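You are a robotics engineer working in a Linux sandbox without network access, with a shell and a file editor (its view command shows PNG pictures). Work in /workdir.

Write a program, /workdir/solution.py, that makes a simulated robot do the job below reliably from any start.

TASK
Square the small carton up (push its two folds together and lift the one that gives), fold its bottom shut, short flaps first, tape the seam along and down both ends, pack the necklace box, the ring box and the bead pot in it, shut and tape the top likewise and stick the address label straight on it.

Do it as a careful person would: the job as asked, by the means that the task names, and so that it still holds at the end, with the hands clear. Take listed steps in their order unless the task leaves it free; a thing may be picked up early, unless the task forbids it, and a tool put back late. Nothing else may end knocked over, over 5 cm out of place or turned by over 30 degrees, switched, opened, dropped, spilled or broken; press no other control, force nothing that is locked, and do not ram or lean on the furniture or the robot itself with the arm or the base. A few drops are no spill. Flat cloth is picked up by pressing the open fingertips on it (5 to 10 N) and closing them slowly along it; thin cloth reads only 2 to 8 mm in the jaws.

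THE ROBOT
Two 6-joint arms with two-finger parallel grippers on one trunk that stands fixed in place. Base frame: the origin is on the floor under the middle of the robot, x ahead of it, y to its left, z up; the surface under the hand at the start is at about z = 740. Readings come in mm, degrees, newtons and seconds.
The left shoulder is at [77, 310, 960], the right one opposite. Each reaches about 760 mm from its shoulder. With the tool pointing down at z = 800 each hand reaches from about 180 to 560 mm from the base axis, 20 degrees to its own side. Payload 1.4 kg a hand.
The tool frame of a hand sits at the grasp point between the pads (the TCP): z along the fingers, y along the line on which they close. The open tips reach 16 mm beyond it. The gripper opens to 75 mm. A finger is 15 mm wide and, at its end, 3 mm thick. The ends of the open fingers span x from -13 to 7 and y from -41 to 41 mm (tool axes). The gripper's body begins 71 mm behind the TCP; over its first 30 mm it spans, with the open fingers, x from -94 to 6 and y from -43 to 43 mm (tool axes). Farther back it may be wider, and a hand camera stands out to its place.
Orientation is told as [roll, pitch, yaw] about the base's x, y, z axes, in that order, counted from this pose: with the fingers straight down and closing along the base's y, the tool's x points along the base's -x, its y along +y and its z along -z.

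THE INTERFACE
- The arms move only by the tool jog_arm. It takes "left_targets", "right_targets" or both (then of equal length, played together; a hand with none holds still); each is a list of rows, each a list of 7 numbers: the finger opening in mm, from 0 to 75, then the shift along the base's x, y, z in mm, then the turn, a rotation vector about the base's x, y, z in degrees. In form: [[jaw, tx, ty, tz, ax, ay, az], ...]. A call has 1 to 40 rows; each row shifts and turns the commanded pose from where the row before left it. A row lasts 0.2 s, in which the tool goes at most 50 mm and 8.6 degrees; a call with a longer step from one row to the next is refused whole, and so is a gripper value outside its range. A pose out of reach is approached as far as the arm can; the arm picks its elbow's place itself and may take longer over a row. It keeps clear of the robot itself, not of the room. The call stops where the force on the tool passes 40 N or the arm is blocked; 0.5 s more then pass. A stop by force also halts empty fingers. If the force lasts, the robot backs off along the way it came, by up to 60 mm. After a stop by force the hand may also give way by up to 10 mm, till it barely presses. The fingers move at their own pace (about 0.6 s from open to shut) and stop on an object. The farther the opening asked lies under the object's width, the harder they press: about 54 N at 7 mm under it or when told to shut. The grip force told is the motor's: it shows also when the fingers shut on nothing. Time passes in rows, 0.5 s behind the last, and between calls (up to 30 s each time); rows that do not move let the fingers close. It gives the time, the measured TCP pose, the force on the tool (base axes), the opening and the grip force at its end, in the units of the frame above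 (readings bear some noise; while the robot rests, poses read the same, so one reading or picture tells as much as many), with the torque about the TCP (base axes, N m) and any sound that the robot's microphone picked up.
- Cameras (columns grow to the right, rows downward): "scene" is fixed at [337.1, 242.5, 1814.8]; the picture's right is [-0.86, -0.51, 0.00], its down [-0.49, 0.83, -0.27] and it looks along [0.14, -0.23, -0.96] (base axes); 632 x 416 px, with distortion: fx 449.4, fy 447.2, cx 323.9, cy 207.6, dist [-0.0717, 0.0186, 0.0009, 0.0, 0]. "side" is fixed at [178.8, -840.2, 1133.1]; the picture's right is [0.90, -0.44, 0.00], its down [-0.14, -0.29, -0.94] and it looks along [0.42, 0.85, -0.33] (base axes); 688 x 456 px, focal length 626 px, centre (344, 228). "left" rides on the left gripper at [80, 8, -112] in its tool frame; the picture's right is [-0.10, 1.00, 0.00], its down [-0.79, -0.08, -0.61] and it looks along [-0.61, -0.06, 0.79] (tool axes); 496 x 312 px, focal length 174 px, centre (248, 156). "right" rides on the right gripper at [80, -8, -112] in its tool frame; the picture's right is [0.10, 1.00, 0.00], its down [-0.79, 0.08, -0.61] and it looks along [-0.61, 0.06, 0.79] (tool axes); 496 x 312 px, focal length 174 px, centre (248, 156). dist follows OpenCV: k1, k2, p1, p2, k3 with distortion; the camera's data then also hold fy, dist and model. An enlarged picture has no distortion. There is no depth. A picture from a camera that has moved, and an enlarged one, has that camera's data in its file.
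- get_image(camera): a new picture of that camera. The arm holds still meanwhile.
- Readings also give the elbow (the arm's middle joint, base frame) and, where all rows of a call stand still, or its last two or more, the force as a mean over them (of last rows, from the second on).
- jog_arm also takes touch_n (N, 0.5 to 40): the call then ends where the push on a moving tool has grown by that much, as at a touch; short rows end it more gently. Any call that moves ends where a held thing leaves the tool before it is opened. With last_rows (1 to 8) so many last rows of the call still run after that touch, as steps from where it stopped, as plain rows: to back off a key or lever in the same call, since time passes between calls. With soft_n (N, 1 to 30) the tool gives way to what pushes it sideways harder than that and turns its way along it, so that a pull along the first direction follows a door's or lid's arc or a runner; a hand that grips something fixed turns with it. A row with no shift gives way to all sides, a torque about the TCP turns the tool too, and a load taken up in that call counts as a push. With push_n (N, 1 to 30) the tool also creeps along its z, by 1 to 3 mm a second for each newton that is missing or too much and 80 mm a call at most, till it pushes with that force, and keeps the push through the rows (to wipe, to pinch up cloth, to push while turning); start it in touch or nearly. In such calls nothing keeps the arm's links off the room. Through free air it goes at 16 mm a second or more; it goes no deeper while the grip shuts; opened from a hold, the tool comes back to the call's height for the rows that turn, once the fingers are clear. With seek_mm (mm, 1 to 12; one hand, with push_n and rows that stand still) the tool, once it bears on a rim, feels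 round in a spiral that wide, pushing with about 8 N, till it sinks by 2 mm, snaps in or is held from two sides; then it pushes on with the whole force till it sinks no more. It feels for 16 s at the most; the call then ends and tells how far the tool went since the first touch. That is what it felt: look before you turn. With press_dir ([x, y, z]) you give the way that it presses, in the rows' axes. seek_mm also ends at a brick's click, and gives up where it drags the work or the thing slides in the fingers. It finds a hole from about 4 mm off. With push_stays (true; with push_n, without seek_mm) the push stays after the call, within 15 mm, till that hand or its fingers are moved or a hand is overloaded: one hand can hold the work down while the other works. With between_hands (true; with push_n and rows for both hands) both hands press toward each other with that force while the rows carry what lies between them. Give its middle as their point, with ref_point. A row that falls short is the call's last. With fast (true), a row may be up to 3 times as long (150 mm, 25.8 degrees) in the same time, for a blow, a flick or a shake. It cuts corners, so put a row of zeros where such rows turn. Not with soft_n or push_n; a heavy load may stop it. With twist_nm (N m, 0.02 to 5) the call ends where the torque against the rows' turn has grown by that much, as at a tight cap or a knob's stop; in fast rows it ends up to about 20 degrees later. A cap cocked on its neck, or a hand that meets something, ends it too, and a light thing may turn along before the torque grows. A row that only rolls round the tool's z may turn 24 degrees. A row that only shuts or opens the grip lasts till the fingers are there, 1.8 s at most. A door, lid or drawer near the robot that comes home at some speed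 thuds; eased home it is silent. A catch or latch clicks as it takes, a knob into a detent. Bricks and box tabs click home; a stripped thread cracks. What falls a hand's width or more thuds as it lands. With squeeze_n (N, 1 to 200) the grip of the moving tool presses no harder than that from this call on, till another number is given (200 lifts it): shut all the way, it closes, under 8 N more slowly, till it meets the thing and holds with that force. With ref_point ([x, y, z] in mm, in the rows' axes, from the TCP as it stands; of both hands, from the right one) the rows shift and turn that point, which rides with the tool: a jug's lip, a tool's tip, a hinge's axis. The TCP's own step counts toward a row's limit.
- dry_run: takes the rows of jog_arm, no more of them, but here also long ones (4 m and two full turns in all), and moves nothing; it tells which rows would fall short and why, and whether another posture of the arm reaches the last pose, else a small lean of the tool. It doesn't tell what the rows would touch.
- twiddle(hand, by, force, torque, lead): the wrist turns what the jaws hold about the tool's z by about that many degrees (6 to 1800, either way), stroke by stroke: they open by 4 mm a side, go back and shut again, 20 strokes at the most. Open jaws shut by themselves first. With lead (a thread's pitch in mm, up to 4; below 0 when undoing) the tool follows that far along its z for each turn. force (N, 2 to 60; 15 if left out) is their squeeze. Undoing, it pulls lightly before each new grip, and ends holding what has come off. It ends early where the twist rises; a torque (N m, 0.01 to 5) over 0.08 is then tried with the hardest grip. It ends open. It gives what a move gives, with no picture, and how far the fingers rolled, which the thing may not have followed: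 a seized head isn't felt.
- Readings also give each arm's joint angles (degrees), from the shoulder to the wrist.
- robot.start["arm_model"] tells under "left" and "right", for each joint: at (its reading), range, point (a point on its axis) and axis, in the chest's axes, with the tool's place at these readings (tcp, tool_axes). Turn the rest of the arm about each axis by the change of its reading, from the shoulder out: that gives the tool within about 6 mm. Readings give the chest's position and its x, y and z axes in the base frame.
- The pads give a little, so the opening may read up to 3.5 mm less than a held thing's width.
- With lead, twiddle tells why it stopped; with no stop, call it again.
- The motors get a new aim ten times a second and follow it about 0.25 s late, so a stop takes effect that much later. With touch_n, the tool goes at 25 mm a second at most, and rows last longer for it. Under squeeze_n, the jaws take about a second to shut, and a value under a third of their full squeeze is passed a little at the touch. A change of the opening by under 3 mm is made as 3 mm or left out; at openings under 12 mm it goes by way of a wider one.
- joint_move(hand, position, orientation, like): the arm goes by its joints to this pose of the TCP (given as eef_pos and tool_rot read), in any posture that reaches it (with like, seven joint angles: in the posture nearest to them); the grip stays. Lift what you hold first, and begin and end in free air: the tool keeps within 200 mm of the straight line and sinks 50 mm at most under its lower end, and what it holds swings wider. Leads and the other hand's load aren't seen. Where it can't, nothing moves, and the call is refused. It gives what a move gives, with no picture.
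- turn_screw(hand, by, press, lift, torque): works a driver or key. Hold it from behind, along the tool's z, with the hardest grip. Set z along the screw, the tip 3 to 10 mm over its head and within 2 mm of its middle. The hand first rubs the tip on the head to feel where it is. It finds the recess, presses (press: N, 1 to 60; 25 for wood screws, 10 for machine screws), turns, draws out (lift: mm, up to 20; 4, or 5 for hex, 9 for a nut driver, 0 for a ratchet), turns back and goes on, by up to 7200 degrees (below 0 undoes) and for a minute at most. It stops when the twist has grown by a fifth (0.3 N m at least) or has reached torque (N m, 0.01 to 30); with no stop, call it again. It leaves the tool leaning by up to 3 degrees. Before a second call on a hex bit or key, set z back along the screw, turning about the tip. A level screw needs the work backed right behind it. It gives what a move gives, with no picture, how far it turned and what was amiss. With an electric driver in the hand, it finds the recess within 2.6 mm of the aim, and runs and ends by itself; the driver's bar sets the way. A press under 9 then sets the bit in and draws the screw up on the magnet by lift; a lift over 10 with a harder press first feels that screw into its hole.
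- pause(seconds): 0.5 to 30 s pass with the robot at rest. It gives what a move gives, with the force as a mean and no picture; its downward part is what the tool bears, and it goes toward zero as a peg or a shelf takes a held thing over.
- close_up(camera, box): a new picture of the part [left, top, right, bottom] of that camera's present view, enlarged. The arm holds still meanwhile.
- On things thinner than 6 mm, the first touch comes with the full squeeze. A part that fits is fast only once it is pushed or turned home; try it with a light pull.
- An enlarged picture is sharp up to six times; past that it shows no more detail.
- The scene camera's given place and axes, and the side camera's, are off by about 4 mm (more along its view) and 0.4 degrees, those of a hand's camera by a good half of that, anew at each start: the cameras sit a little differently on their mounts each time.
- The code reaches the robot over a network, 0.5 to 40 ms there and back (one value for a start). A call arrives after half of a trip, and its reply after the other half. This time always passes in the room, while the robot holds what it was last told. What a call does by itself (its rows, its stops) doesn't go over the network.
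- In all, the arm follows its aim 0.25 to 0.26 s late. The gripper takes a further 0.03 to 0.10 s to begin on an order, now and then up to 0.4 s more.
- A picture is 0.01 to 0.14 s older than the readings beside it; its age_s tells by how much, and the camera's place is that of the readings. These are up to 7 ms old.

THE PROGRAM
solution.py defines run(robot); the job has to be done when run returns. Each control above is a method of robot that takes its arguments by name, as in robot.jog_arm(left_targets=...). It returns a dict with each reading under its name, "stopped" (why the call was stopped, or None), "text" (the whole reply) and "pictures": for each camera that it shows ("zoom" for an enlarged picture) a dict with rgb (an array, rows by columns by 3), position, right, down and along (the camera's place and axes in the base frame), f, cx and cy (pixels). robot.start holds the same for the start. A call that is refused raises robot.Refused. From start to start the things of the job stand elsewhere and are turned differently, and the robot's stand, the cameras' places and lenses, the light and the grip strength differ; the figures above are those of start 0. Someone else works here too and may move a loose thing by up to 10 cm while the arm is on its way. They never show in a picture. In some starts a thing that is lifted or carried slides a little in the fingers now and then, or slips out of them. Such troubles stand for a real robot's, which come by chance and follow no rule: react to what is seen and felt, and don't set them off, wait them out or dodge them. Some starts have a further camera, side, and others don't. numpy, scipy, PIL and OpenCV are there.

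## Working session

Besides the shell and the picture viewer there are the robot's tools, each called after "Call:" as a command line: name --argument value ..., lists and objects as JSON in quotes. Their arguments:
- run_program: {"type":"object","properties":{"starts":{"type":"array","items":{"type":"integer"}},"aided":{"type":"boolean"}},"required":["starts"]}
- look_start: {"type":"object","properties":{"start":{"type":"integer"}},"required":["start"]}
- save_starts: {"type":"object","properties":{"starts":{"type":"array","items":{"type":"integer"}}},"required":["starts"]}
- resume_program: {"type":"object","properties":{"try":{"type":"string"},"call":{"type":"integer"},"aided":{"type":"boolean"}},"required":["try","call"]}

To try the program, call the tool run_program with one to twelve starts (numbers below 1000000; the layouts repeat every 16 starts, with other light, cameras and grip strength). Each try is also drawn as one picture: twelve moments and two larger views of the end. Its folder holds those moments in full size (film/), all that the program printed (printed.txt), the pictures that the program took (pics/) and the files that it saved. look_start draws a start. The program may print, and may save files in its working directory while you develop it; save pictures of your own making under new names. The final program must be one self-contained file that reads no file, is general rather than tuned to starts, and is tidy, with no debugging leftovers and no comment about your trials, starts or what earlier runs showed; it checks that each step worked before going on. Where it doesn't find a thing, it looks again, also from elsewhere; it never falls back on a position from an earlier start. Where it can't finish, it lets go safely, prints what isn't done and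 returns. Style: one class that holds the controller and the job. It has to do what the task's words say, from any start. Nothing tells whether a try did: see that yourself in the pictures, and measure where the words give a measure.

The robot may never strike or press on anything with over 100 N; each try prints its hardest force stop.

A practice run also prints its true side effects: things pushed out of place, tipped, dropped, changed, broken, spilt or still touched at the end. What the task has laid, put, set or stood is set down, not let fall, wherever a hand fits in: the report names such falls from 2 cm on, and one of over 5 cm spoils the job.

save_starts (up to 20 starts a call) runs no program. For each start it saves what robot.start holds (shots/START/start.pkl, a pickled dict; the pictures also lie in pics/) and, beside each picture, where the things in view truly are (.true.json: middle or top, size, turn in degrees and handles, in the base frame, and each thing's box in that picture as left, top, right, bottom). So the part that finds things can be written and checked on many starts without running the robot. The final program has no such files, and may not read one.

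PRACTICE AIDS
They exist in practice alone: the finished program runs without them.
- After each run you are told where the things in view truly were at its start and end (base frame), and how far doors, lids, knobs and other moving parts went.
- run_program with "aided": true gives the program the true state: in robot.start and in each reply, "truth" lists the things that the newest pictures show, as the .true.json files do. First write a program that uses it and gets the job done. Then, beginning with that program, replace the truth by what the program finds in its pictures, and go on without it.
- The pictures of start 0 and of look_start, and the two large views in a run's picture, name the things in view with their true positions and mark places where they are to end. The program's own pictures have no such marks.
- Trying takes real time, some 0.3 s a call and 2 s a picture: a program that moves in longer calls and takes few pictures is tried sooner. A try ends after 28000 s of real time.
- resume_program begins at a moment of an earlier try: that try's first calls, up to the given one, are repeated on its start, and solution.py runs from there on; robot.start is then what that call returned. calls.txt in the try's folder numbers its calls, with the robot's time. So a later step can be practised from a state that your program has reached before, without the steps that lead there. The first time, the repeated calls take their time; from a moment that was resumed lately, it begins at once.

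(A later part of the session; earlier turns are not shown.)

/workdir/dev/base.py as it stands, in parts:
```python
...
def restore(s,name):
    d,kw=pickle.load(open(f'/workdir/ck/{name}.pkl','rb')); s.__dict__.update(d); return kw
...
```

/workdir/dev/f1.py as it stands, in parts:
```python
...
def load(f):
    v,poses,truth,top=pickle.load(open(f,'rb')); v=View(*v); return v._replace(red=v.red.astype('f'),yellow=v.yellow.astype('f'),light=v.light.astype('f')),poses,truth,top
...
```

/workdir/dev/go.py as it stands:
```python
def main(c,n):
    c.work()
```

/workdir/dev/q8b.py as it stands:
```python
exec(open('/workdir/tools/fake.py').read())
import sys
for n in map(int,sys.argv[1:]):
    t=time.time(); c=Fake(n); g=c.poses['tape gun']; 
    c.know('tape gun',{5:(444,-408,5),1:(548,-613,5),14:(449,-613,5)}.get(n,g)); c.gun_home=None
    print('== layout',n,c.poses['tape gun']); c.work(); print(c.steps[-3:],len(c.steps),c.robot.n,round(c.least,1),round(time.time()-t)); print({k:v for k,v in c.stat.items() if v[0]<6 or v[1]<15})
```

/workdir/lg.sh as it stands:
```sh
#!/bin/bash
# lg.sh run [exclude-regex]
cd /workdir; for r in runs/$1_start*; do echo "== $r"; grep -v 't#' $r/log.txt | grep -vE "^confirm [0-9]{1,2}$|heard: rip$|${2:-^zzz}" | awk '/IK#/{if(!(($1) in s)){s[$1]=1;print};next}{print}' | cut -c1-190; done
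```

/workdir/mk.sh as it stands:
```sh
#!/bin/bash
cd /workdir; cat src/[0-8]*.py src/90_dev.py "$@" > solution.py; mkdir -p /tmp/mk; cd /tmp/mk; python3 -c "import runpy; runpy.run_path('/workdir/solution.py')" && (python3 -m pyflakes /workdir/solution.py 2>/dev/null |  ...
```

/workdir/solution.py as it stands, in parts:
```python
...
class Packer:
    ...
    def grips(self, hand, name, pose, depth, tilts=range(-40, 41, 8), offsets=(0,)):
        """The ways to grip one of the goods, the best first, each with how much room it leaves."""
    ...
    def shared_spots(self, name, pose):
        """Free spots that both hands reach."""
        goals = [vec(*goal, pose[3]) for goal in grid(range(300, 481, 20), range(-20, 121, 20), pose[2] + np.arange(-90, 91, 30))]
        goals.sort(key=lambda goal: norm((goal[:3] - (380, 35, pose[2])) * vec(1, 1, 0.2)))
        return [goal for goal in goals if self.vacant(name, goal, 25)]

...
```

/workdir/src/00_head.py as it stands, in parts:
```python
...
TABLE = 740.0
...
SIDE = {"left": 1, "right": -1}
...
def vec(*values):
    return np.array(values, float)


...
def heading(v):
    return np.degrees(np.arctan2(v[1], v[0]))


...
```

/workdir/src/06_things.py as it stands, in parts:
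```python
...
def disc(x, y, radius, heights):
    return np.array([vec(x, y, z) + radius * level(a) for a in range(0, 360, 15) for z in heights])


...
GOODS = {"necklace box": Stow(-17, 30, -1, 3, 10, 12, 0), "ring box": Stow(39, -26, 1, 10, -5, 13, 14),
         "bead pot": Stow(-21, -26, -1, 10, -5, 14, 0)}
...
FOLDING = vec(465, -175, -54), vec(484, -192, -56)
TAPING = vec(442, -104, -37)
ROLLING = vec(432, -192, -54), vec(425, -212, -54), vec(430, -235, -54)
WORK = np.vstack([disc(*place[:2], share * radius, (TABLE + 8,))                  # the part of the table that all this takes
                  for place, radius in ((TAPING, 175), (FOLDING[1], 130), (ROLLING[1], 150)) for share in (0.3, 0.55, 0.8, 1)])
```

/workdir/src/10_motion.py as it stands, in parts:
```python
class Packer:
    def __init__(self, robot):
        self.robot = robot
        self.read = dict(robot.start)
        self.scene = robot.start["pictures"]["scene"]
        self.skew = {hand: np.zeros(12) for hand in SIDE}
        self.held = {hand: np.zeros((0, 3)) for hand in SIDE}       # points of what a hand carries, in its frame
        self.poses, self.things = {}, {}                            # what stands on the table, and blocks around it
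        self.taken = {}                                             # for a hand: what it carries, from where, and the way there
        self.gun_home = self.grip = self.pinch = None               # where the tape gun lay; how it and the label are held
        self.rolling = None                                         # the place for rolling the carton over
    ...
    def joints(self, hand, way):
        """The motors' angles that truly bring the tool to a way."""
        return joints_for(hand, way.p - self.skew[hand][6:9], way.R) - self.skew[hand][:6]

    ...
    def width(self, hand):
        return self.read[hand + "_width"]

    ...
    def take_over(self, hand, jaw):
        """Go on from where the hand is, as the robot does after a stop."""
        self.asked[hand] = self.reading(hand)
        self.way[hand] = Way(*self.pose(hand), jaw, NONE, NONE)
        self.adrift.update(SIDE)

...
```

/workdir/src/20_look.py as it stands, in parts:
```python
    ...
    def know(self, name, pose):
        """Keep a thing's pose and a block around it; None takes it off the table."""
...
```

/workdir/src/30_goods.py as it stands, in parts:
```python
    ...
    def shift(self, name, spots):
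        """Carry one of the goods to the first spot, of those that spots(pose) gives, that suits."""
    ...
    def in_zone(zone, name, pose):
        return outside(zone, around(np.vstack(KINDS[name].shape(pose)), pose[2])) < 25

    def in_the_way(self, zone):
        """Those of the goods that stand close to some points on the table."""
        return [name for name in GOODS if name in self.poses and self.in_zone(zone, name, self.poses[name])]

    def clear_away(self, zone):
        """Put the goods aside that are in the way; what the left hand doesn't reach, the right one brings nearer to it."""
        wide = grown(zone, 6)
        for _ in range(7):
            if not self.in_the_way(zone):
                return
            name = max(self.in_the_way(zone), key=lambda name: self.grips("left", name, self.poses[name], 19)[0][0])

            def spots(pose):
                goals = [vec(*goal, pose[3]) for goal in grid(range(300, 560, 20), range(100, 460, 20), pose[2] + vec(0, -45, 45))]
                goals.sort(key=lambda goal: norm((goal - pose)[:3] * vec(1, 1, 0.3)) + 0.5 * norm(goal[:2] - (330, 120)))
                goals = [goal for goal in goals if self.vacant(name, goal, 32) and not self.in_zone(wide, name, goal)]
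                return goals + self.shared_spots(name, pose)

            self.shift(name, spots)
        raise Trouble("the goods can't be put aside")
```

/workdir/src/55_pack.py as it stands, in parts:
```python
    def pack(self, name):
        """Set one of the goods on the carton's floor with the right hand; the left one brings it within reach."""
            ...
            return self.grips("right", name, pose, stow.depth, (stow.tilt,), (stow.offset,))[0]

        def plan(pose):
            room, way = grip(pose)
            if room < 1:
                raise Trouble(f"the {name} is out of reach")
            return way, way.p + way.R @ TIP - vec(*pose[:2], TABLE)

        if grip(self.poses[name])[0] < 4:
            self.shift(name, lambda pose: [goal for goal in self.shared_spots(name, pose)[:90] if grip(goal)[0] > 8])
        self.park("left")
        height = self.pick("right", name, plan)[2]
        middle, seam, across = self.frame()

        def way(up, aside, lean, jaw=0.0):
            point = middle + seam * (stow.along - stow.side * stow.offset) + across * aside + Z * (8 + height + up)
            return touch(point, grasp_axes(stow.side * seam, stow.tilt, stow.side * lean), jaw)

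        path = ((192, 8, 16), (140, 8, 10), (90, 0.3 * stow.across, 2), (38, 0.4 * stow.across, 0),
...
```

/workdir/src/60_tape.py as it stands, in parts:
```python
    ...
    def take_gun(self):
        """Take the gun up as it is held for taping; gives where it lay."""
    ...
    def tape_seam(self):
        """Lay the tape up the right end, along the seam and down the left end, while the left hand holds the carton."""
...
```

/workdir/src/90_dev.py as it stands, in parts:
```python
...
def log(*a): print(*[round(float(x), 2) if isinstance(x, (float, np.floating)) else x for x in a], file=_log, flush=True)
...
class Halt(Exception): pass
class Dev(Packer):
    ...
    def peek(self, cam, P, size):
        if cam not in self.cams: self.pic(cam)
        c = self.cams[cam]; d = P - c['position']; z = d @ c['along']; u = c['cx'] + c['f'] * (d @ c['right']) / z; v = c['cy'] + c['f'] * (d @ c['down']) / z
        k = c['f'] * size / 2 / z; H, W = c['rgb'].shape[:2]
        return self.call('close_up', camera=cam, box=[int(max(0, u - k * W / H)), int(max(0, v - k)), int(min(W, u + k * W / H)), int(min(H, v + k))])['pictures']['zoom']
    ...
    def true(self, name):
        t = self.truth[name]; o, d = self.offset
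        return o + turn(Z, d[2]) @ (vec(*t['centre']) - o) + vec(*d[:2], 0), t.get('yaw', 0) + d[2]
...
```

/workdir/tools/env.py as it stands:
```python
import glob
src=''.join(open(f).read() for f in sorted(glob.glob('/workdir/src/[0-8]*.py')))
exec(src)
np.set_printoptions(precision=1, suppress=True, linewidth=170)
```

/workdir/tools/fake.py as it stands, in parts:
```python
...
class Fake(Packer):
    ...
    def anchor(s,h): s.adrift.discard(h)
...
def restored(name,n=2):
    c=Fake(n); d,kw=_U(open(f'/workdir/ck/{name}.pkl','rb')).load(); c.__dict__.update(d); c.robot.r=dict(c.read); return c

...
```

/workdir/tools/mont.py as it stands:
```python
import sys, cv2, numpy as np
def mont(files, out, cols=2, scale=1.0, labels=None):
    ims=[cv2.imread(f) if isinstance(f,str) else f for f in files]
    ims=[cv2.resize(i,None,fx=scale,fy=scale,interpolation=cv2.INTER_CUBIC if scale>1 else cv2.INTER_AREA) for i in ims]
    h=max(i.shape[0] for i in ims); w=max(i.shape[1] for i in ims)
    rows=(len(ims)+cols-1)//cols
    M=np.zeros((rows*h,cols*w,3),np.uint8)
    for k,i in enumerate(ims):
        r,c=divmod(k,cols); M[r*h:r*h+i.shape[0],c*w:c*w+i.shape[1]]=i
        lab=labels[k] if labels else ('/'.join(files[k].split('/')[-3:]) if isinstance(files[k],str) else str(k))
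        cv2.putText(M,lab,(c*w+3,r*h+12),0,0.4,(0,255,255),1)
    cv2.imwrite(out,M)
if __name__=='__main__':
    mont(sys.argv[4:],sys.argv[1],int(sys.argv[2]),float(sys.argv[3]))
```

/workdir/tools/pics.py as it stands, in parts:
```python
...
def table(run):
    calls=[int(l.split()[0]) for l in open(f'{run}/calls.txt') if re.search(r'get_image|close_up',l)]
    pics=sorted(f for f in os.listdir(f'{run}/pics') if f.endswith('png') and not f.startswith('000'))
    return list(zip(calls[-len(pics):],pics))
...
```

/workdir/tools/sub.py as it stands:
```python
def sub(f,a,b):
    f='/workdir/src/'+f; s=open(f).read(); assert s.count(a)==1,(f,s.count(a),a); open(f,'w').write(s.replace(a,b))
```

```bash
cd /workdir; cat > dev/q30.py <<'EOF'
exec(open('/workdir/tools/fake.py').read())
c=restored('112_49_119',1); c.adrift=set()
c.know('carton',(483,-186,-56,0,-1,0,0,0,-3,90)); c.know('flat carton',None); c.seams=1
print(c.poses, c.skew)
name='necklace box'
for pose in (c.poses[name], vec(623.1,111,-45.7,0)):
  for hand in SIDE:
    G=c.grips(hand,name,pose,22,offsets=(0,30,-30))
    print(hand,[ (round(f,1), w.p.round(), heading(w.R[:,0]).round(), (w.R[:,2]).round(2), c.joints(hand,w).round()) for f,w in G[:8]])
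  S=c.shared_spots(name,pose); stow=GOODS[name]
  grip=lambda pose: c.grips("right", name, pose, stow.depth, (stow.tilt,), (stow.offset,))[0]
  print(len(S), [(g,round(grip(g)[0])) for g in S[:90] if grip(g)[0]>8])
EOF
python3 dev/q30.py; python3 - <<'EOF'
import json
for n in range(16):
    T={}
    for cam in ('scene','side','left','right'):
        try: d=json.load(open(f'/workdir/shots/{n}/pics/000_{cam}.true.json'))
        except Exception: continue
        for t in (d if isinstance(d,list) else d['things']): T.setdefault(t['name'],t)
    print(n,[(k[:8],*[round(v) for v in T[k]['centre'][:2]],round(T[k]['yaw'])) for k in ('small carton','necklace box','ring box','bead pot','address label','red tape gun') if k in T])
EOF
```

```text
{'feeder': array([719.4, -67.4,  30.7]), 'necklace box': array([626.7, 108.2, -44.5,   0. ]), 'label': array([690.1, -91.1,  32.4]), 'tape gun': array([ 534.9, -608.4,   25.6]), 'bead pot': array([400. , 140. ,  -4.8,   0. ]), 'ring box': array([500. , 140. , -69.6,   0. ]), 'carton': array([ 483., -186.,  -56.,    0.,   -1.,    0.,    0.,    0.,   -3.,   90.])} {'left': array([-0.7, -0. ,  0.3,  0.3, -0.9,  0.5,  8. ,  1.1, -2.5, -4. ,  0.4,  5. ]), 'right': array([-0.4, -0.2,  0.6,  2.1, -1.6,  0.6, 22.8, -1.9,  1.9,  5.3, -0. ,  0.8])}
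left [(np.float64(4.5), array([619., 115., 759.]), np.float64(136.0), array([ 0.5, -0.5, -0.8]), array([ 16.,  60.,  71.,  13.,  73., -24.])), (np.float64(5.3), array([621., 114., 761.]), np.float64(136.0), array([ 0.4, -0.4, -0.8]), array([ 17.,  66.,  55.,  30.,  76., -25.])), (np.float64(5.3), array([599., 135., 761.]), np.float64(136.0), array([ 0.4, -0.4, -0.8]), array([ 15.,  59.,  69.,  23.,  76., -26.])), (np.float64(4.5), array([598., 136., 759.]), np.float64(136.0), array([ 0.5, -0.5, -0.8]), array([ 14.,  55.,  81.,   8.,  71., -25.])), (np.float64(6.2), array([601., 134., 762.]), np.float64(136.0), array([ 0.3, -0.3, -0.9]), array([ 17.,  67.,  51.,  40.,  80., -27.])), (np.float64(4.5), array([641.,  94., 759.]), np.float64(136.0), array([ 0.5, -0.5, -0.8]), array([ 17.,  67.,  57.,  19.,  73., -23.])), (np.float64(-6.2), array([627., 108., 763.]), np.float64(136.0), array([ 0.,  0., -1.]), array([ 21.,  86.,  13.,  80.,  91., -24.])), (np.float64(-6.2), array([625., 110., 763.]), np.float64(136.0), array([ 0.1, -0.1, -1. ]), array([ 21.,  85.,  13.,  74.,  88., -25.]))]
right [(np.float64(-6.3), array([627., 108., 763.]), np.float64(-44.0), array([ 0.,  0., -1.]), array([ 41.,  87.,  13.,  78.,  92., -95.])), (np.float64(-6.3), array([627., 108., 763.]), np.float64(136.0), array([ 0.,  0., -1.]), array([34., 87., 13., 78., 92., 77.])), (np.float64(-6.3), array([628., 107., 763.]), np.float64(-44.0), array([-0.1,  0.1, -1. ]), array([ 39.,  86.,  13.,  79.,  84., -98.])), (np.float64(-6.3), array([625., 110., 763.]), np.float64(-44.0), array([ 0.1, -0.1, -1. ]), array([ 43.,  87.,  13.,  77., 100., -93.])), (np.float64(-6.3), array([625., 110., 763.]), np.float64(136.0), array([ 0.1, -0.1, -1. ]), array([36., 86., 13., 77., 99., 79.])), (np.float64(-6.3), array([628.,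 107., 763.]), np.float64(136.0), array([-0.1,  0.1, -1. ]), array([32., 87., 13., 79., 84., 75.])), (np.float64(-6.3), array([630., 105., 762.]), np.float64(-44.0), array([-0.2,  0.2, -1. ]), array([  37.,   86.,   13.,   81.,   76., -100.])), (np.float64(-6.3), array([624., 111., 762.]), np.float64(-44.0), array([ 0.2, -0.2, -1. ]), array([ 45.,  88.,  13.,  76., 108., -91.]))]
30 [(array([ 400. ,    0. , -104.5,    0. ]), 15)]
left [(np.float64(4.5), array([616., 118., 759.]), np.float64(134.0), array([ 0.5, -0.5, -0.8]), array([ 15.,  59.,  72.,  12.,  72., -25.])), (np.float64(5.3), array([617., 117., 761.]), np.float64(134.0), array([ 0.4, -0.4, -0.8]), array([ 17.,  65.,  57.,  29.,  76., -26.])), (np.float64(5.3), array([596., 139., 761.]), np.float64(134.0), array([ 0.4, -0.4, -0.8]), array([ 15.,  58.,  70.,  23.,  75., -28.])), (np.float64(4.5), array([595., 140., 759.]), np.float64(134.0), array([ 0.5, -0.5, -0.8]), array([ 14.,  54.,  82.,   8.,  71., -27.])), (np.float64(6.2), array([598., 137., 762.]), np.float64(134.0), array([ 0.3, -0.3, -0.9]), array([ 17.,  66.,  53.,  40.,  79., -28.])), (np.float64(4.5), array([637.,  97., 759.]), np.float64(134.0), array([ 0.5, -0.5, -0.8]), array([ 17.,  66.,  59.,  19.,  73., -24.])), (np.float64(-2.6), array([638.,  96., 761.]), np.float64(134.0), array([ 0.4, -0.4, -0.8]), array([ 18.,  75.,  36.,  39.,  76., -25.])), (np.float64(-6.2), array([623., 111., 763.]), np.float64(134.0), array([ 0.,  0., -1.]), array([ 21.,  86.,  13.,  80.,  91., -25.]))]
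right [(np.float64(-6.3), array([623., 111., 763.]), np.float64(-46.0), array([ 0.,  0., -1.]), array([ 41.,  87.,  13.,  78.,  92., -94.])), (np.float64(-6.3), array([623., 111., 763.]), np.float64(134.0), array([ 0.,  0., -1.]), array([34., 87., 13., 78., 92., 79.])), (np.float64(-6.3), array([625., 109., 763.]), np.float64(-46.0), array([-0.1,  0.1, -1. ]), array([ 39.,  86.,  13.,  79.,  84., -96.])), (np.float64(-6.3), array([622., 113., 763.]), np.float64(-46.0), array([ 0.1, -0.1, -1. ]), array([ 44.,  87.,  13.,  77., 100., -92.])), (np.float64(-6.3), array([622., 113., 763.]), np.float64(134.0), array([ 0.1, -0.1, -1. ]), array([ 36.,  86.,  13.,  77., 100.,  81.])), (np.float64(-6.3), array([625., 109., 763.]), np.float64(134.0), array([-0.1,  0.1, -1. ]), array([32., 87., 13., 79., 84., 77.])), (np.float64(-6.3), array([626., 108., 762.]), np.float64(-46.0), array([-0.2,  0.2, -1. ]), array([ 37.,  86.,  13.,  80.,  76., -98.])), (np.float64(-6.3), array([620., 114., 762.]), np.float64(-46.0), array([ 0.2, -0.2, -1. ]), array([ 46.,  88.,  13.,  76., 108., -90.]))]
30 []
0 [('small ca', 552, -164, -96), ('necklace', 378, 56, 81), ('ring box', 292, 49, 53), ('bead pot', 315, 266, 86), ('address ', 554, 98, -69)]
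1 [('small ca', 483, -184, -76), ('necklace', 617, 108, 135), ('ring box', 410, -26, -113), ('bead pot', 414, 57, -9), ('address ', 680, -91, -58)]
2 [('small ca', 438, -122, -90), ('necklace', 497, 101, 110), ('ring box', 560, 265, 19), ('bead pot', 370, 194, -110), ('address ', 660, 131, -120)]
3 [('small ca', 449, -176, 13), ('necklace', 453, 86, -86), ('ring box', 375, 43, -52), ('bead pot', 376, 126, 144), ('address ', 629, 96, -112)]
4 [('small ca', 475, -249, 0), ('necklace', 431, 43, 179), ('ring box', 463, -61, 178), ('bead pot', 521, 140, 166), ('address ', 617, 81, -78), ('red tape', 499, -513, 5)]
5 [('small ca', 419, -54, -90), ('necklace', 346, 379, -2), ('ring box', 310, 113, -62), ('bead pot', 350, 215, -30), ('address ', 458, 208, -103)]
6 [('small ca', 381, -57, -58), ('necklace', 415, 233, 32), ('ring box', 595, 11, -173), ('bead pot', 393, 112, 92), ('address ', 535, 241, -88)]
7 [('small ca', 447, -38, 1), ('necklace', 479, 248, 75), ('ring box', 379, 146, -175), ('bead pot', 358, 219, -178), ('address ', 604, 238, -122)]
8 [('necklace', 443, 192, -17), ('ring box', 603, -40, 40), ('bead pot', 419, 3, -1), ('address ', 588, 80, -90)]
9 [('small ca', 432, -261, -61), ('necklace', 372, 102, 171), ('ring box', 407, -34, -20), ('bead pot', 523, -90, 96), ('address ', 583, 46, -111), ('red tape', 448, -613, 5)]
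10 [('small ca', 475, -180, -90), ('necklace', 601, -38, 9), ('ring box', 441, 187, -140), ('bead pot', 342, 143, -43), ('address ', 588, 80, -90)]
11 [('necklace', 412, 84, 177), ('ring box', 364, -50, 149), ('bead pot', 404, 210, 14), ('address ', 556, 36, -127), ('red tape', 499, -563, 5)]
12 [('small ca', 436, -63, -106), ('necklace', 336, 152, 171), ('ring box', 367, 334, 117), ('bead pot', 475, 218, -163), ('address ', 570, 131, -81)]
13 [('small ca', 435, -177, -27), ('necklace', 490, 86, 107), ('ring box', 362, 19, -77), ('bead pot', 619, -24, -32), ('address ', 622, 99, -78)]
14 [('small ca', 424, -192, -79), ('necklace', 420, 10, -94), ('ring box', 277, -38, -146), ('bead pot', 398, 134, 72), ('address ', 538, 30, -90)]
15 [('small ca', 413, -93, -92), ('necklace', 471, 102, -90), ('ring box', 585, 39, 108), ('bead pot', 316, 65, 53), ('address ', 586, 186, -79), ('red tape', 499, -463, 5)]
```

```bash
cd /workdir; python3 - <<'EOF'
exec(open('/workdir/tools/sub.py').read())
sub('06_things.py','''

class Packer''' if False else '''                  for place, radius in ((TAPING, 175), (FOLDING[1], 130), (ROLLING[1], 150)) for share in (0.3, 0.55, 0.8, 1)])
''','''                  for place, radius in ((TAPING, 175), (FOLDING[1], 130), (ROLLING[1], 150)) for share in (0.3, 0.55, 0.8, 1)])
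HANDOVER = np.vstack([disc(385, 45, radius, (TABLE + 8,)) for radius in (20, 50, 80, 105)])         # the part that both hands reach
''')
sub('30_goods.py','''    def in_the_way(self, zone):
        """Those of the goods that stand close to some points on the table."""
        return [name for name in GOODS if name in self.poses and self.in_zone(zone, name, self.poses[name])]

    def clear_away(self, zone):
''','''    def in_the_way(self, zone, but=None):
        """Those of the goods that stand close to some points on the table."""
        return [name for name in GOODS if name != but and name in self.poses and self.in_zone(zone, name, self.poses[name])]

    def clear_away(self, zone, but=None):
''')
sub('30_goods.py','''            if not self.in_the_way(zone):
                return
            name = max(self.in_the_way(zone), key''','''            if not self.in_the_way(zone, but):
                return
            name = max(self.in_the_way(zone, but), key''')
sub('55_pack.py','''        if grip(self.poses[name])[0] < 4:
            self.shift(name, lambda pose: [goal for goal in self.shared_spots(name, pose)[:90] if grip(goal)[0] > 8])
''','''        def spots(pose):
            return [goal for goal in self.shared_spots(name, pose)[:90] if grip(goal)[0] > 8]

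        if grip(self.poses[name])[0] < 4:
            if len(spots(self.poses[name])) < 8:
                self.clear_away(HANDOVER, but=name)
            self.shift(name, spots)
''')
EOF
cat > dev/q30.py <<'EOF'
exec(open('/workdir/tools/fake.py').read())
c=restored('112_49_119',1); c.adrift=set(); c.creased=set(); c.steps=[]
c.know('carton',(483,-186,-56,0,-1,0,0,0,-3,90)); c.know('flat carton',None); c.seams=1
c.know('necklace box',(623.1,111,-45.7,0))
_s=c.set_down
def sd(hand,name,pose,way): print('  set',hand,name,pose); _s(hand,name,pose,way)
c.set_down=sd
for name in GOODS:
    t=time.time(); print(name); c.pack(name); print(round(time.time()-t))
EOF
python3 dev/q30.py;  ./lg.sh 112 | awk '/== runs\/112_start61/,/END/' | tail -32; cat runs/112_start61/printed.txt
```

```text
necklace box
  set left bead pot [400.  220.   -4.8   0. ]
  set left ring box [500.  180.  -69.6   0. ]
  set left necklace box [400.   40.  -75.7   0. ]
8
ring box
  set left ring box [400.   40.  -39.6   0. ]
5
bead pot
  set left bead pot [400.   40.   -4.8   0. ]
17
   m#164 0.07 [ 471 -167  -54    0  -26    0    0    0   -3    0]  wall None bot None None None None top None None None None
STEP #165 340s fold the bottom's right flap
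   m#174 0.09 [ 471 -171  -53    0    0    0   73    0   -3    0]  wall None bot None None None None top None None None None
STEP #175 373s fold the bottom's left flap
   m#184 0.08 [ 469 -157  -50    0   -2   73   73    0   -3    0]  wall None bot None None None None top None None None None
STEP #185 405s fold the bottom's far flap
   m#199 0.06 [ 467 -157  -51    0    1   85   85    0   36    0]  wall None bot None None None None top None None None None
STEP #200 442s fold the bottom's near flap
   m#212 0.08 [ 470 -156  -51    0    2   86   86   39   36    0]  wall None bot None None None None top None None None None
STEP #213 469s slide the carton to where it can tape the bottom
   m#223 0.07 [ 440 -110  -38    0    1   86   86   39   36    0]  wall None bot None None None None top None None None None
STEP #224 506s tape the bottom
seen tape gun [ 499.6 -561.1   30.9] 0.02
seen tape gun [ 497.9 -563.1   30.7] 0.02
   !#234 heard: thud
   !#234 stopped in row 32 (right hand): the held thing left the tool; the commanded pose is now the measured one
TROUBLE #234 an arm was stopped (stopped in row 32 (right hand): the held thing left the tool; the commanded pose is now the measured one) ['tape:1591', 'tape_seam:1552', 'approach:648', 'tr
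   m#240 0.09 [404 -80 -57   0  -3  86  86  39  36   0]  wall None bot None None None None top None None None None
STEP #241 538s find the tape gun
TROUBLE #275 the tape gun isn't found ['recover:1432', 'hunt:808']
   m#281 0.09 [405 -81 -56   0  -3  86  86  39  36   0]  wall None bot None None None None top None None None None
STEP #282 621s find the tape gun
TROUBLE #316 the tape gun isn't found ['recover:1432', 'hunt:808']
   m#322 0.09 [404 -80 -56   0  -4  86  86  39  36   0]  wall None bot None None None None top None None None None
STEP #323 704s find the tape gun
TROUBLE #357 the tape gun isn't found ['recover:1432', 'hunt:808']
   m#363 0.09 [404 -80 -56   0  -4  86  86  39  36   0]  wall None bot None None None None top None None None None
STEP #364 788s find the tape gun
TROUBLE #398 the tape gun isn't found ['recover:1432', 'hunt:808']
   m#404 0.09 [404 -80 -56   0  -5  86  86  39  36   0]  wall None bot None None None None top None None None None
STEP #405 871s find the tape gun
END cpu 145.07
trouble: an arm was stopped (stopped in row 32 (right hand): the held thing left the tool; the commanded pose is now the measured one)
trouble: the tape gun isn't found
trouble: the tape gun isn't found
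trouble: the tape gun isn't found
trouble: the tape gun isn't found
Not done: find the tape gun, and all that follows it.
```

View /workdir/runs/112_start61/film.png

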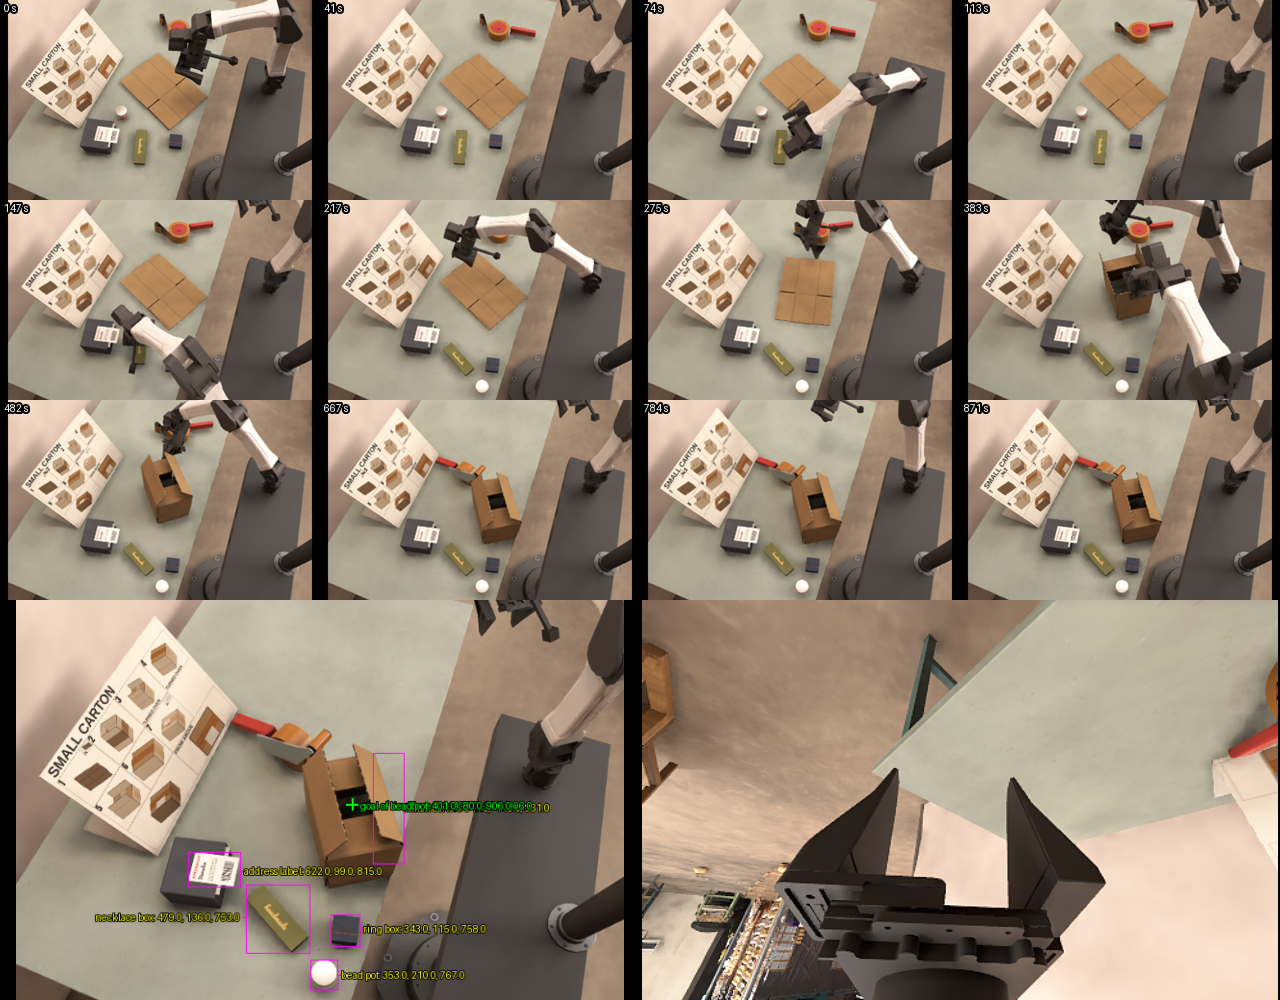

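```bash
cd /workdir; for f in $(grep -l "held thing left" runs/*/log.txt); do echo "== $f"; grep -n "held thing left" $f | grep -v TROUBLE | while IFS=: read n rest; do head -$n $f | grep STEP | tail -1; echo "$rest" | cut -c1-120; sed -n "$((n+1))p" $f | grep -o "\['.*" | cut -c1-160; done; done; for r in runs/*; do [ -f $r/log.txt ] && head -1 $r/log.txt | grep -q "STEP #0" && echo "$r $(grep -c STEP $r/log.txt) $(tail -1 $r/printed.txt | cut -c1-70)"; done
```

```text
== runs/103_start33/log.txt
STEP #40 99s square the carton up
   !#49 stopped in row 6 (left hand): the held thing left the tool; the commanded pose is now the measured one
['square_up:1070', 'make_room:1055', 'clear_away:966', 'shift:925', 'set_down:928', 'travel:602', 'go:492', 'move:1766', 'move:489', 'play:515']
STEP #188 471s tape the bottom
   !#206 stopped in row 36 (right hand): the held thing left the tool; the commanded pose is now the measured one
['tape:1497', 'tape_seam:1458', 'approach:612', 'travel:602', 'go:492', 'move:1766', 'move:489', 'play:515']
== runs/103_start43/log.txt
STEP #314 780s pack the ring box
   !#341 stopped in row 5 (right hand): the held thing left the tool; the commanded pose is now the measured one
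['pack:1324', 'travel:602', 'go:492', 'move:1766', 'move:489', 'play:515']
== runs/112_start61/log.txt
STEP #224 506s tape the bottom
   !#234 stopped in row 32 (right hand): the held thing left the tool; the commanded pose is now the measured one
['tape:1591', 'tape_seam:1552', 'approach:648', 'travel:635', 'go:522', 'move:1866', 'move:519', 'play:545']
runs/098_start30 10 Not done: stand the carton with its bottom up, and all that follows it
runs/098_start32 10 Not done: slide the carton to where it can fold the bottom's short fla
runs/098_start35 9 Not done: stand the carton with its bottom up, and all that follows it
runs/102_start30 14 Not done: slide the carton to where it can pack the necklace box, and 
runs/102_start32 11 Not done: fold the bottom's long flaps, and all that follows it.
runs/102_start33 12 Not done: fold the bottom's short flaps, and all that follows it.
runs/102_start35 12 Not done: fold the bottom's short flaps, and all that follows it.
runs/102_start36 12 Not done: fold the bottom's short flaps, and all that follows it.
runs/102_start40 19 Not done: fold the top's long flaps, and all that follows it.
runs/102_start43 13 Not done: fold the bottom's short flaps, and all that follows it.
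runs/102_start47 8 Not done: stand the carton with its bottom up, and all that follows it
runs/103_start30 29 Not done: fold the top's near flap, and all that follows it.
runs/103_start32 14 Not done: tape the bottom, and all that follows it.
runs/103_start33 16 Not done: tape the bottom, and all that follows it.
runs/103_start35 25 Not done: fold the top's far flap, and all that follows it.
runs/103_start36 18 Not done: pack the ring box, and all that follows it.
runs/103_start40 6 Not done: square the carton up, and all that follows it.
runs/103_start43 26 The carton is packed, taped and labelled.
runs/103_start47 15 Not done: tape the bottom, and all that follows it.
runs/106_start30 14 Not done: slide the carton to where it can roll the carton over, and a
runs/106_start32 23 Not done: stand the carton with its top up, and all that follows it.
runs/106_start35 24 The carton is packed, taped and labelled.
runs/106_start36 25 The carton is packed, taped and labelled.
runs/106_start40 25 The carton is packed, taped and labelled.
runs/106_start47 14 Not done: stand the carton with its top up, and all that follows it.
runs/106_start49 14 Not done: tape the bottom, and all that follows it.
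runs/106_start50 25 The carton is packed, taped and labelled.
runs/106_start53 6 Not done: square the carton up, and all that follows it.
runs/106_start59 25 The carton is packed, taped and labelled.
runs/112_start30 26 The carton is packed, taped and labelled.
runs/112_start32 27 The carton is packed, taped and labelled.
runs/112_start47 26 The carton is packed, taped and labelled.
runs/112_start49 19 Not done: pack the necklace box, and all that follows it.
runs/112_start53 15 Not done: fold the bottom's right flap, and all that follows it.
runs/112_start54 25 The carton is packed, taped and labelled.
runs/112_start55 7 Not done: square the carton up, and all that follows it.
runs/112_start57 26 The carton is packed, taped and labelled.
runs/112_start58 14 Not done: stand the carton with its bottom up, and all that follows it
runs/112_start60 13 Not done: fold the bottom's right flap, and all that follows it.
runs/112_start61 15 Not done: find the tape gun, and all that follows it.
runs/112_start67 26 The carton is packed, taped and labelled.
```

```bash
cd /workdir; ls ck | grep -E "112_61|103_33"; sed -n 224,236p runs/112_start61/calls.txt; sed -n 196,208p runs/103_start33/calls.txt; grep -n "def next_step" -A3 src/90_dev.py | head
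```

```text
103_33_0.pkl
103_33_107.pkl
103_33_118.pkl
103_33_128.pkl
103_33_139.pkl
103_33_149.pkl
103_33_164.pkl
103_33_177.pkl
103_33_188.pkl
103_33_211.pkl
103_33_223.pkl
103_33_245.pkl
103_33_273.pkl
103_33_302.pkl
103_33_40.pkl
103_33_59.pkl
112_61_0.pkl
112_61_241.pkl
112_61_282.pkl
112_61_323.pkl
112_61_364.pkl
112_61_38.pkl
112_61_405.pkl
112_61_53.pkl
224 506.8 s close_up
225 510.9 s jog_arm
226 510.9 s get_image
227 512.3 s jog_arm
228 513.2 s jog_arm
229 514.1 s jog_arm
230 514.1 s get_image
231 515.7 s jog_arm
232 517.6 s jog_arm
233 519.1 s jog_arm
234 526.9 s jog_arm
235 529.2 s jog_arm
236 530.5 s jog_arm
196 488.6 s jog_arm
197 490.8 s jog_arm
198 492.1 s jog_arm
199 493.2 s jog_arm
200 498.4 s jog_arm
201 498.4 s get_image
202 499.9 s jog_arm
203 501.2 s jog_arm
204 503.1 s jog_arm
205 504.9 s jog_arm
206 513.2 s jog_arm
207 514.5 s jog_arm
208 516.2 s jog_arm
95:    def next_step(self):
96-        s = super().next_step(); self.save(f'{os.path.basename(os.getcwd())[:3]}_{start_no()}_{self.n}')
97-        log(f"STEP #{self.n} {self.read['time_s']:.0f}s", s and s[0])
98-        if s and STOP[0] and STOP[0] in s[0]: raise Halt()
```

```bash
cd /workdir; cat > dev/x.py <<'EOF'
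def main(c,n):
    rd=dict(c.read); c.restore('112_61_241'); c.creased=set(); c.adrift=set(); c.read.update({k:v for k,v in rd.items() if k.startswith(('left','right','time'))})
    for h in SIDE: c.take_over(h,75); c.anchor(h)
    c.adrift=set()
    c.know('carton',(440,-110,-38,0,1,86,86,39,36,0)); c.know('tape gun',(499.6,-561.1,30.9))
    c.take_gun()
    _mv=c.move
    def mv(left=None,right=None,**kw):
        if left is None and right is not None and not isinstance(right,Way):
            for k in range(0,len(right),3):
                try: _mv(None,right[k:k+3],**kw)
                finally:
                    c.peek('scene',c.pose('right')[0],700); t=c.truth.get('red tape gun',{})
                    log(c.n,c.read['time_s'],c.pose('right')[0],c.width('right'),c.read['right_grip_force'],c.read['right_ft_force'],t.get('n'),t.get('centre'),t.get('tilt'),t.get('foot_top_z'))
        else: _mv(left,right,**kw)
    c.move=mv
    _a=c.approach
    def ap(*a): _a(*a); raise Halt()
    c.approach=ap
    c.tape_seam()
EOF
./mk.sh dev/x.py
```

```text
built
```

Call:
resume_program --try "112_start61" --call 224 --aided true

```text
start 61: the program ran to its end; ended at 528 s after 20 calls; force stops 0; side effects: order carton is still touched; picture: runs/131_start61/film.png
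truly, at the start (base frame, mm): small carton middle [435.0, -177.0, 742.0], turned -27.0 degrees; necklace box middle [490.0, 86.0, 753.0], turned 107.0 degrees; small carton inside top [415.0, -216.0, 813.0], turned -27.0 degrees; ring box middle [362.0, 19.0, 758.0], turned -77.0 degrees; bead pot middle [619.0, -24.0, 767.0], turned -32.0 degrees; address label middle [622.0, 99.0, 815.0], turned -78.0 degrees; small carton left bottom flap middle [371.0, -236.0, 748.0], turned to 0.0 degrees (shut 90.0, open 0.0); small carton left wall middle [408.0, -163.0, 748.0], turned to 2.0 degrees (shut 90.0, open 0.0); small carton front bottom flap middle [396.0, -254.0, 742.0], turned to 0.0 degrees (shut 90.0, open 0.0); small carton left top flap middle [446.0, -90.0, 748.0], turned to 0.0 degrees (shut 90.0, open 0.0); small carton front top flap middle [475.0, -100.0, 742.0], turned to 0.0 degrees (shut 90.0, open 0.0); small carton back bottom flap middle [520.0, -318.0, 751.0], turned to 0.0 degrees (shut 90.0, open 0.0); small carton back wall middle [559.0, -241.0, 751.0], turned to 178.0 degrees (shut 90.0, open 0.0); small carton right bottom flap middle [548.0, -328.0, 744.0], turned to -0.0 degrees (shut 90.0, open 0.0); small carton back top flap middle [599.0, -164.0, 751.0], turned to 0.0 degrees (shut 90.0, open 0.0); red tape gun middle [498.0, -563.0, 769.0], turned 5.0 degrees
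truly, at the end (base frame, mm): small carton middle [202.0, 10.0, 839.0], turned -104.0 degrees; necklace box middle [479.0, 136.0, 753.0], turned 152.0 degrees; small carton inside top [259.0, -8.0, 899.0], turned -104.0 degrees; ring box middle [340.0, 125.0, 758.0], turned -92.0 degrees; bead pot middle [353.0, 210.0, 767.0], turned -35.0 degrees; address label middle [622.0, 99.0, 815.0], turned -78.0 degrees; red tape gun middle [569.0, -103.0, 781.0], turned 160.0 degrees; leaflet middle [856.0, -117.0, 873.0], turned -93.0 degrees; small carton back wall middle [336.0, -29.0, 873.0], turned to 91.4 degrees (shut 90.0, open 0.0); small carton back bottom flap middle [298.0, -24.0, 946.0], turned to 33.3 degrees (shut 90.0, open 0.0)
truly, parts that move: small carton left bottom flap turns from 90 (shut) to 0 (open) degrees: 0 at the start, 0 to 136.5 on the way, 87.1 at the end; small carton left wall turns from 90 (shut) to 0 (open) degrees: 2 at the start, 2 to 135 on the way, 88.7 at the end; small carton front bottom flap turns from 90 (shut) to 0 (open) degrees: 0 at the start, -1.3 to 83.4 on the way, 41.1 at the end; small carton left top flap turns from 90 (shut) to 0 (open) degrees: 0 at the start, 0 to 0 on the way, 0 at the end; small carton front top flap turns from 90 (shut) to 0 (open) degrees: 0 at the start, 0 to 3.5 on the way, 0.6 at the end; small carton back bottom flap turns from 90 (shut) to 0 (open) degrees: 0 at the start, -23.8 to 82.9 on the way, 33.3 at the end; small carton back wall turns from 90 (shut) to 0 (open) degrees: 178 at the start, 45 to 178 on the way, 91.4 at the end; small carton right bottom flap turns from 90 (shut) to 0 (open) degrees: -0 at the start, -0 to 135 on the way, 86.5 at the end
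FAILED Trouble('an arm was stopped (stopped in row 6 (right hand): the held thing left the tool; the commanded pose is now the measured one)')
```

```bash
cd /workdir; cut -c1-250 runs/131_start61/log.txt; python3 tools/mont.py /tmp/m.png 4 0.55 $(ls runs/131_start61/pics/*zoom.png | tail -12)
```

```text
seen tape gun [ 500.  -562.9   30.5] 0.03
seen tape gun [ 499.2 -560.7   30.9] 0.02
253 520.6 [ 502.8 -587.5  841. ] 21.8 59.1 [-0.6, 0.8, -4.4] 253 [513.0, -535.0, 844.0] 18 [789.0, 898.0]
255 522.4 [ 529.3 -563.9  890.2] 21.8 59.0 [-1.2, -0.1, -4.3] 255 [516.0, -513.0, 879.0] 36 [806.0, 952.0]
257 524.1 [ 548.7 -541.9  940.9] 21.8 59.1 [3.9, -3.8, -4.4] 257 [521.0, -503.0, 910.0] 55 [790.0, 1030.0]
259 525.8 [ 582.3 -446.9  988. ] 21.8 59.5 [3.1, -2.2, -4.0] 259 [551.0, -434.0, 941.0] 71 [785.0, 1097.0]
   !#260 heard: thud
   !#260 stopped in row 6 (right hand): the held thing left the tool; the commanded pose is now the measured one
261 527.7 [ 611.5 -312.9 1063.8] 0.0 44.1 [1.1, -0.5, 0.1] 261 [569.0, -103.0, 781.0] 10 [736.0, 827.0]
run:2000 main:2023 tape_seam:1612 ap:2021 approach:675 travel:660 go:547 mv:2014 move:1924 move:544 play:570 Trouble('an arm was stopped (stopped in row 6 (right hand): the held thing left the tool; the commanded pose is now the measured one)')
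END cpu 0.61
```

View /tmp/m.png

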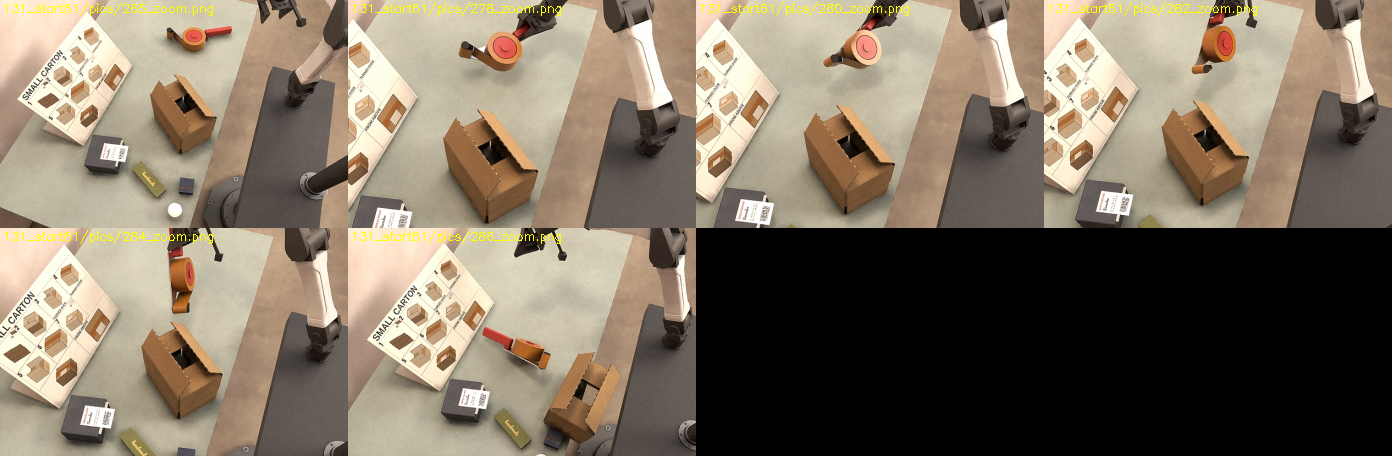

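```bash
cd /workdir; (python3 dev/q8b.py 1 > /tmp/o1 2>&1 &) ; python3 dev/q8b.py 14 2>&1 | cut -c1-900; sleep 45; cut -c1-900 /tmp/o1; ./mk.sh dev/go.py
```

```text
== layout 14 [ 449. -613.    5.]
The carton is packed, taped and labelled.
['slide the carton to where it can tape the top', 'tape the top', 'stick the label on'] 23 409 4.5 65
{'pickl': [21, 13, 'label', 0, 0, array([0., 0., 0., 0., 0., 0.])], 'square_upl': [41, 10, 'label', 83, 16, array([ 4.,  2.,  3., 12.,  6.,  3.])], 'bend_overl': [40, 11, 'label', 28, 5, array([1., 2., 0., 3., 1., 1.])], 'carryTl': [15, 6, 'label', 43, 9, array([0., 1., 2., 5., 3., 1.])], 'bendTl': [7, 3, 'label', 79, 14, array([0., 3., 2., 9., 1., 1.])]}
== layout 1 [ 548. -613.    5.]
The carton is packed, taped and labelled.
['tape the top', 'stick the label on', 'put the tape gun back'] 24 420 3.9 62
{}
built
```

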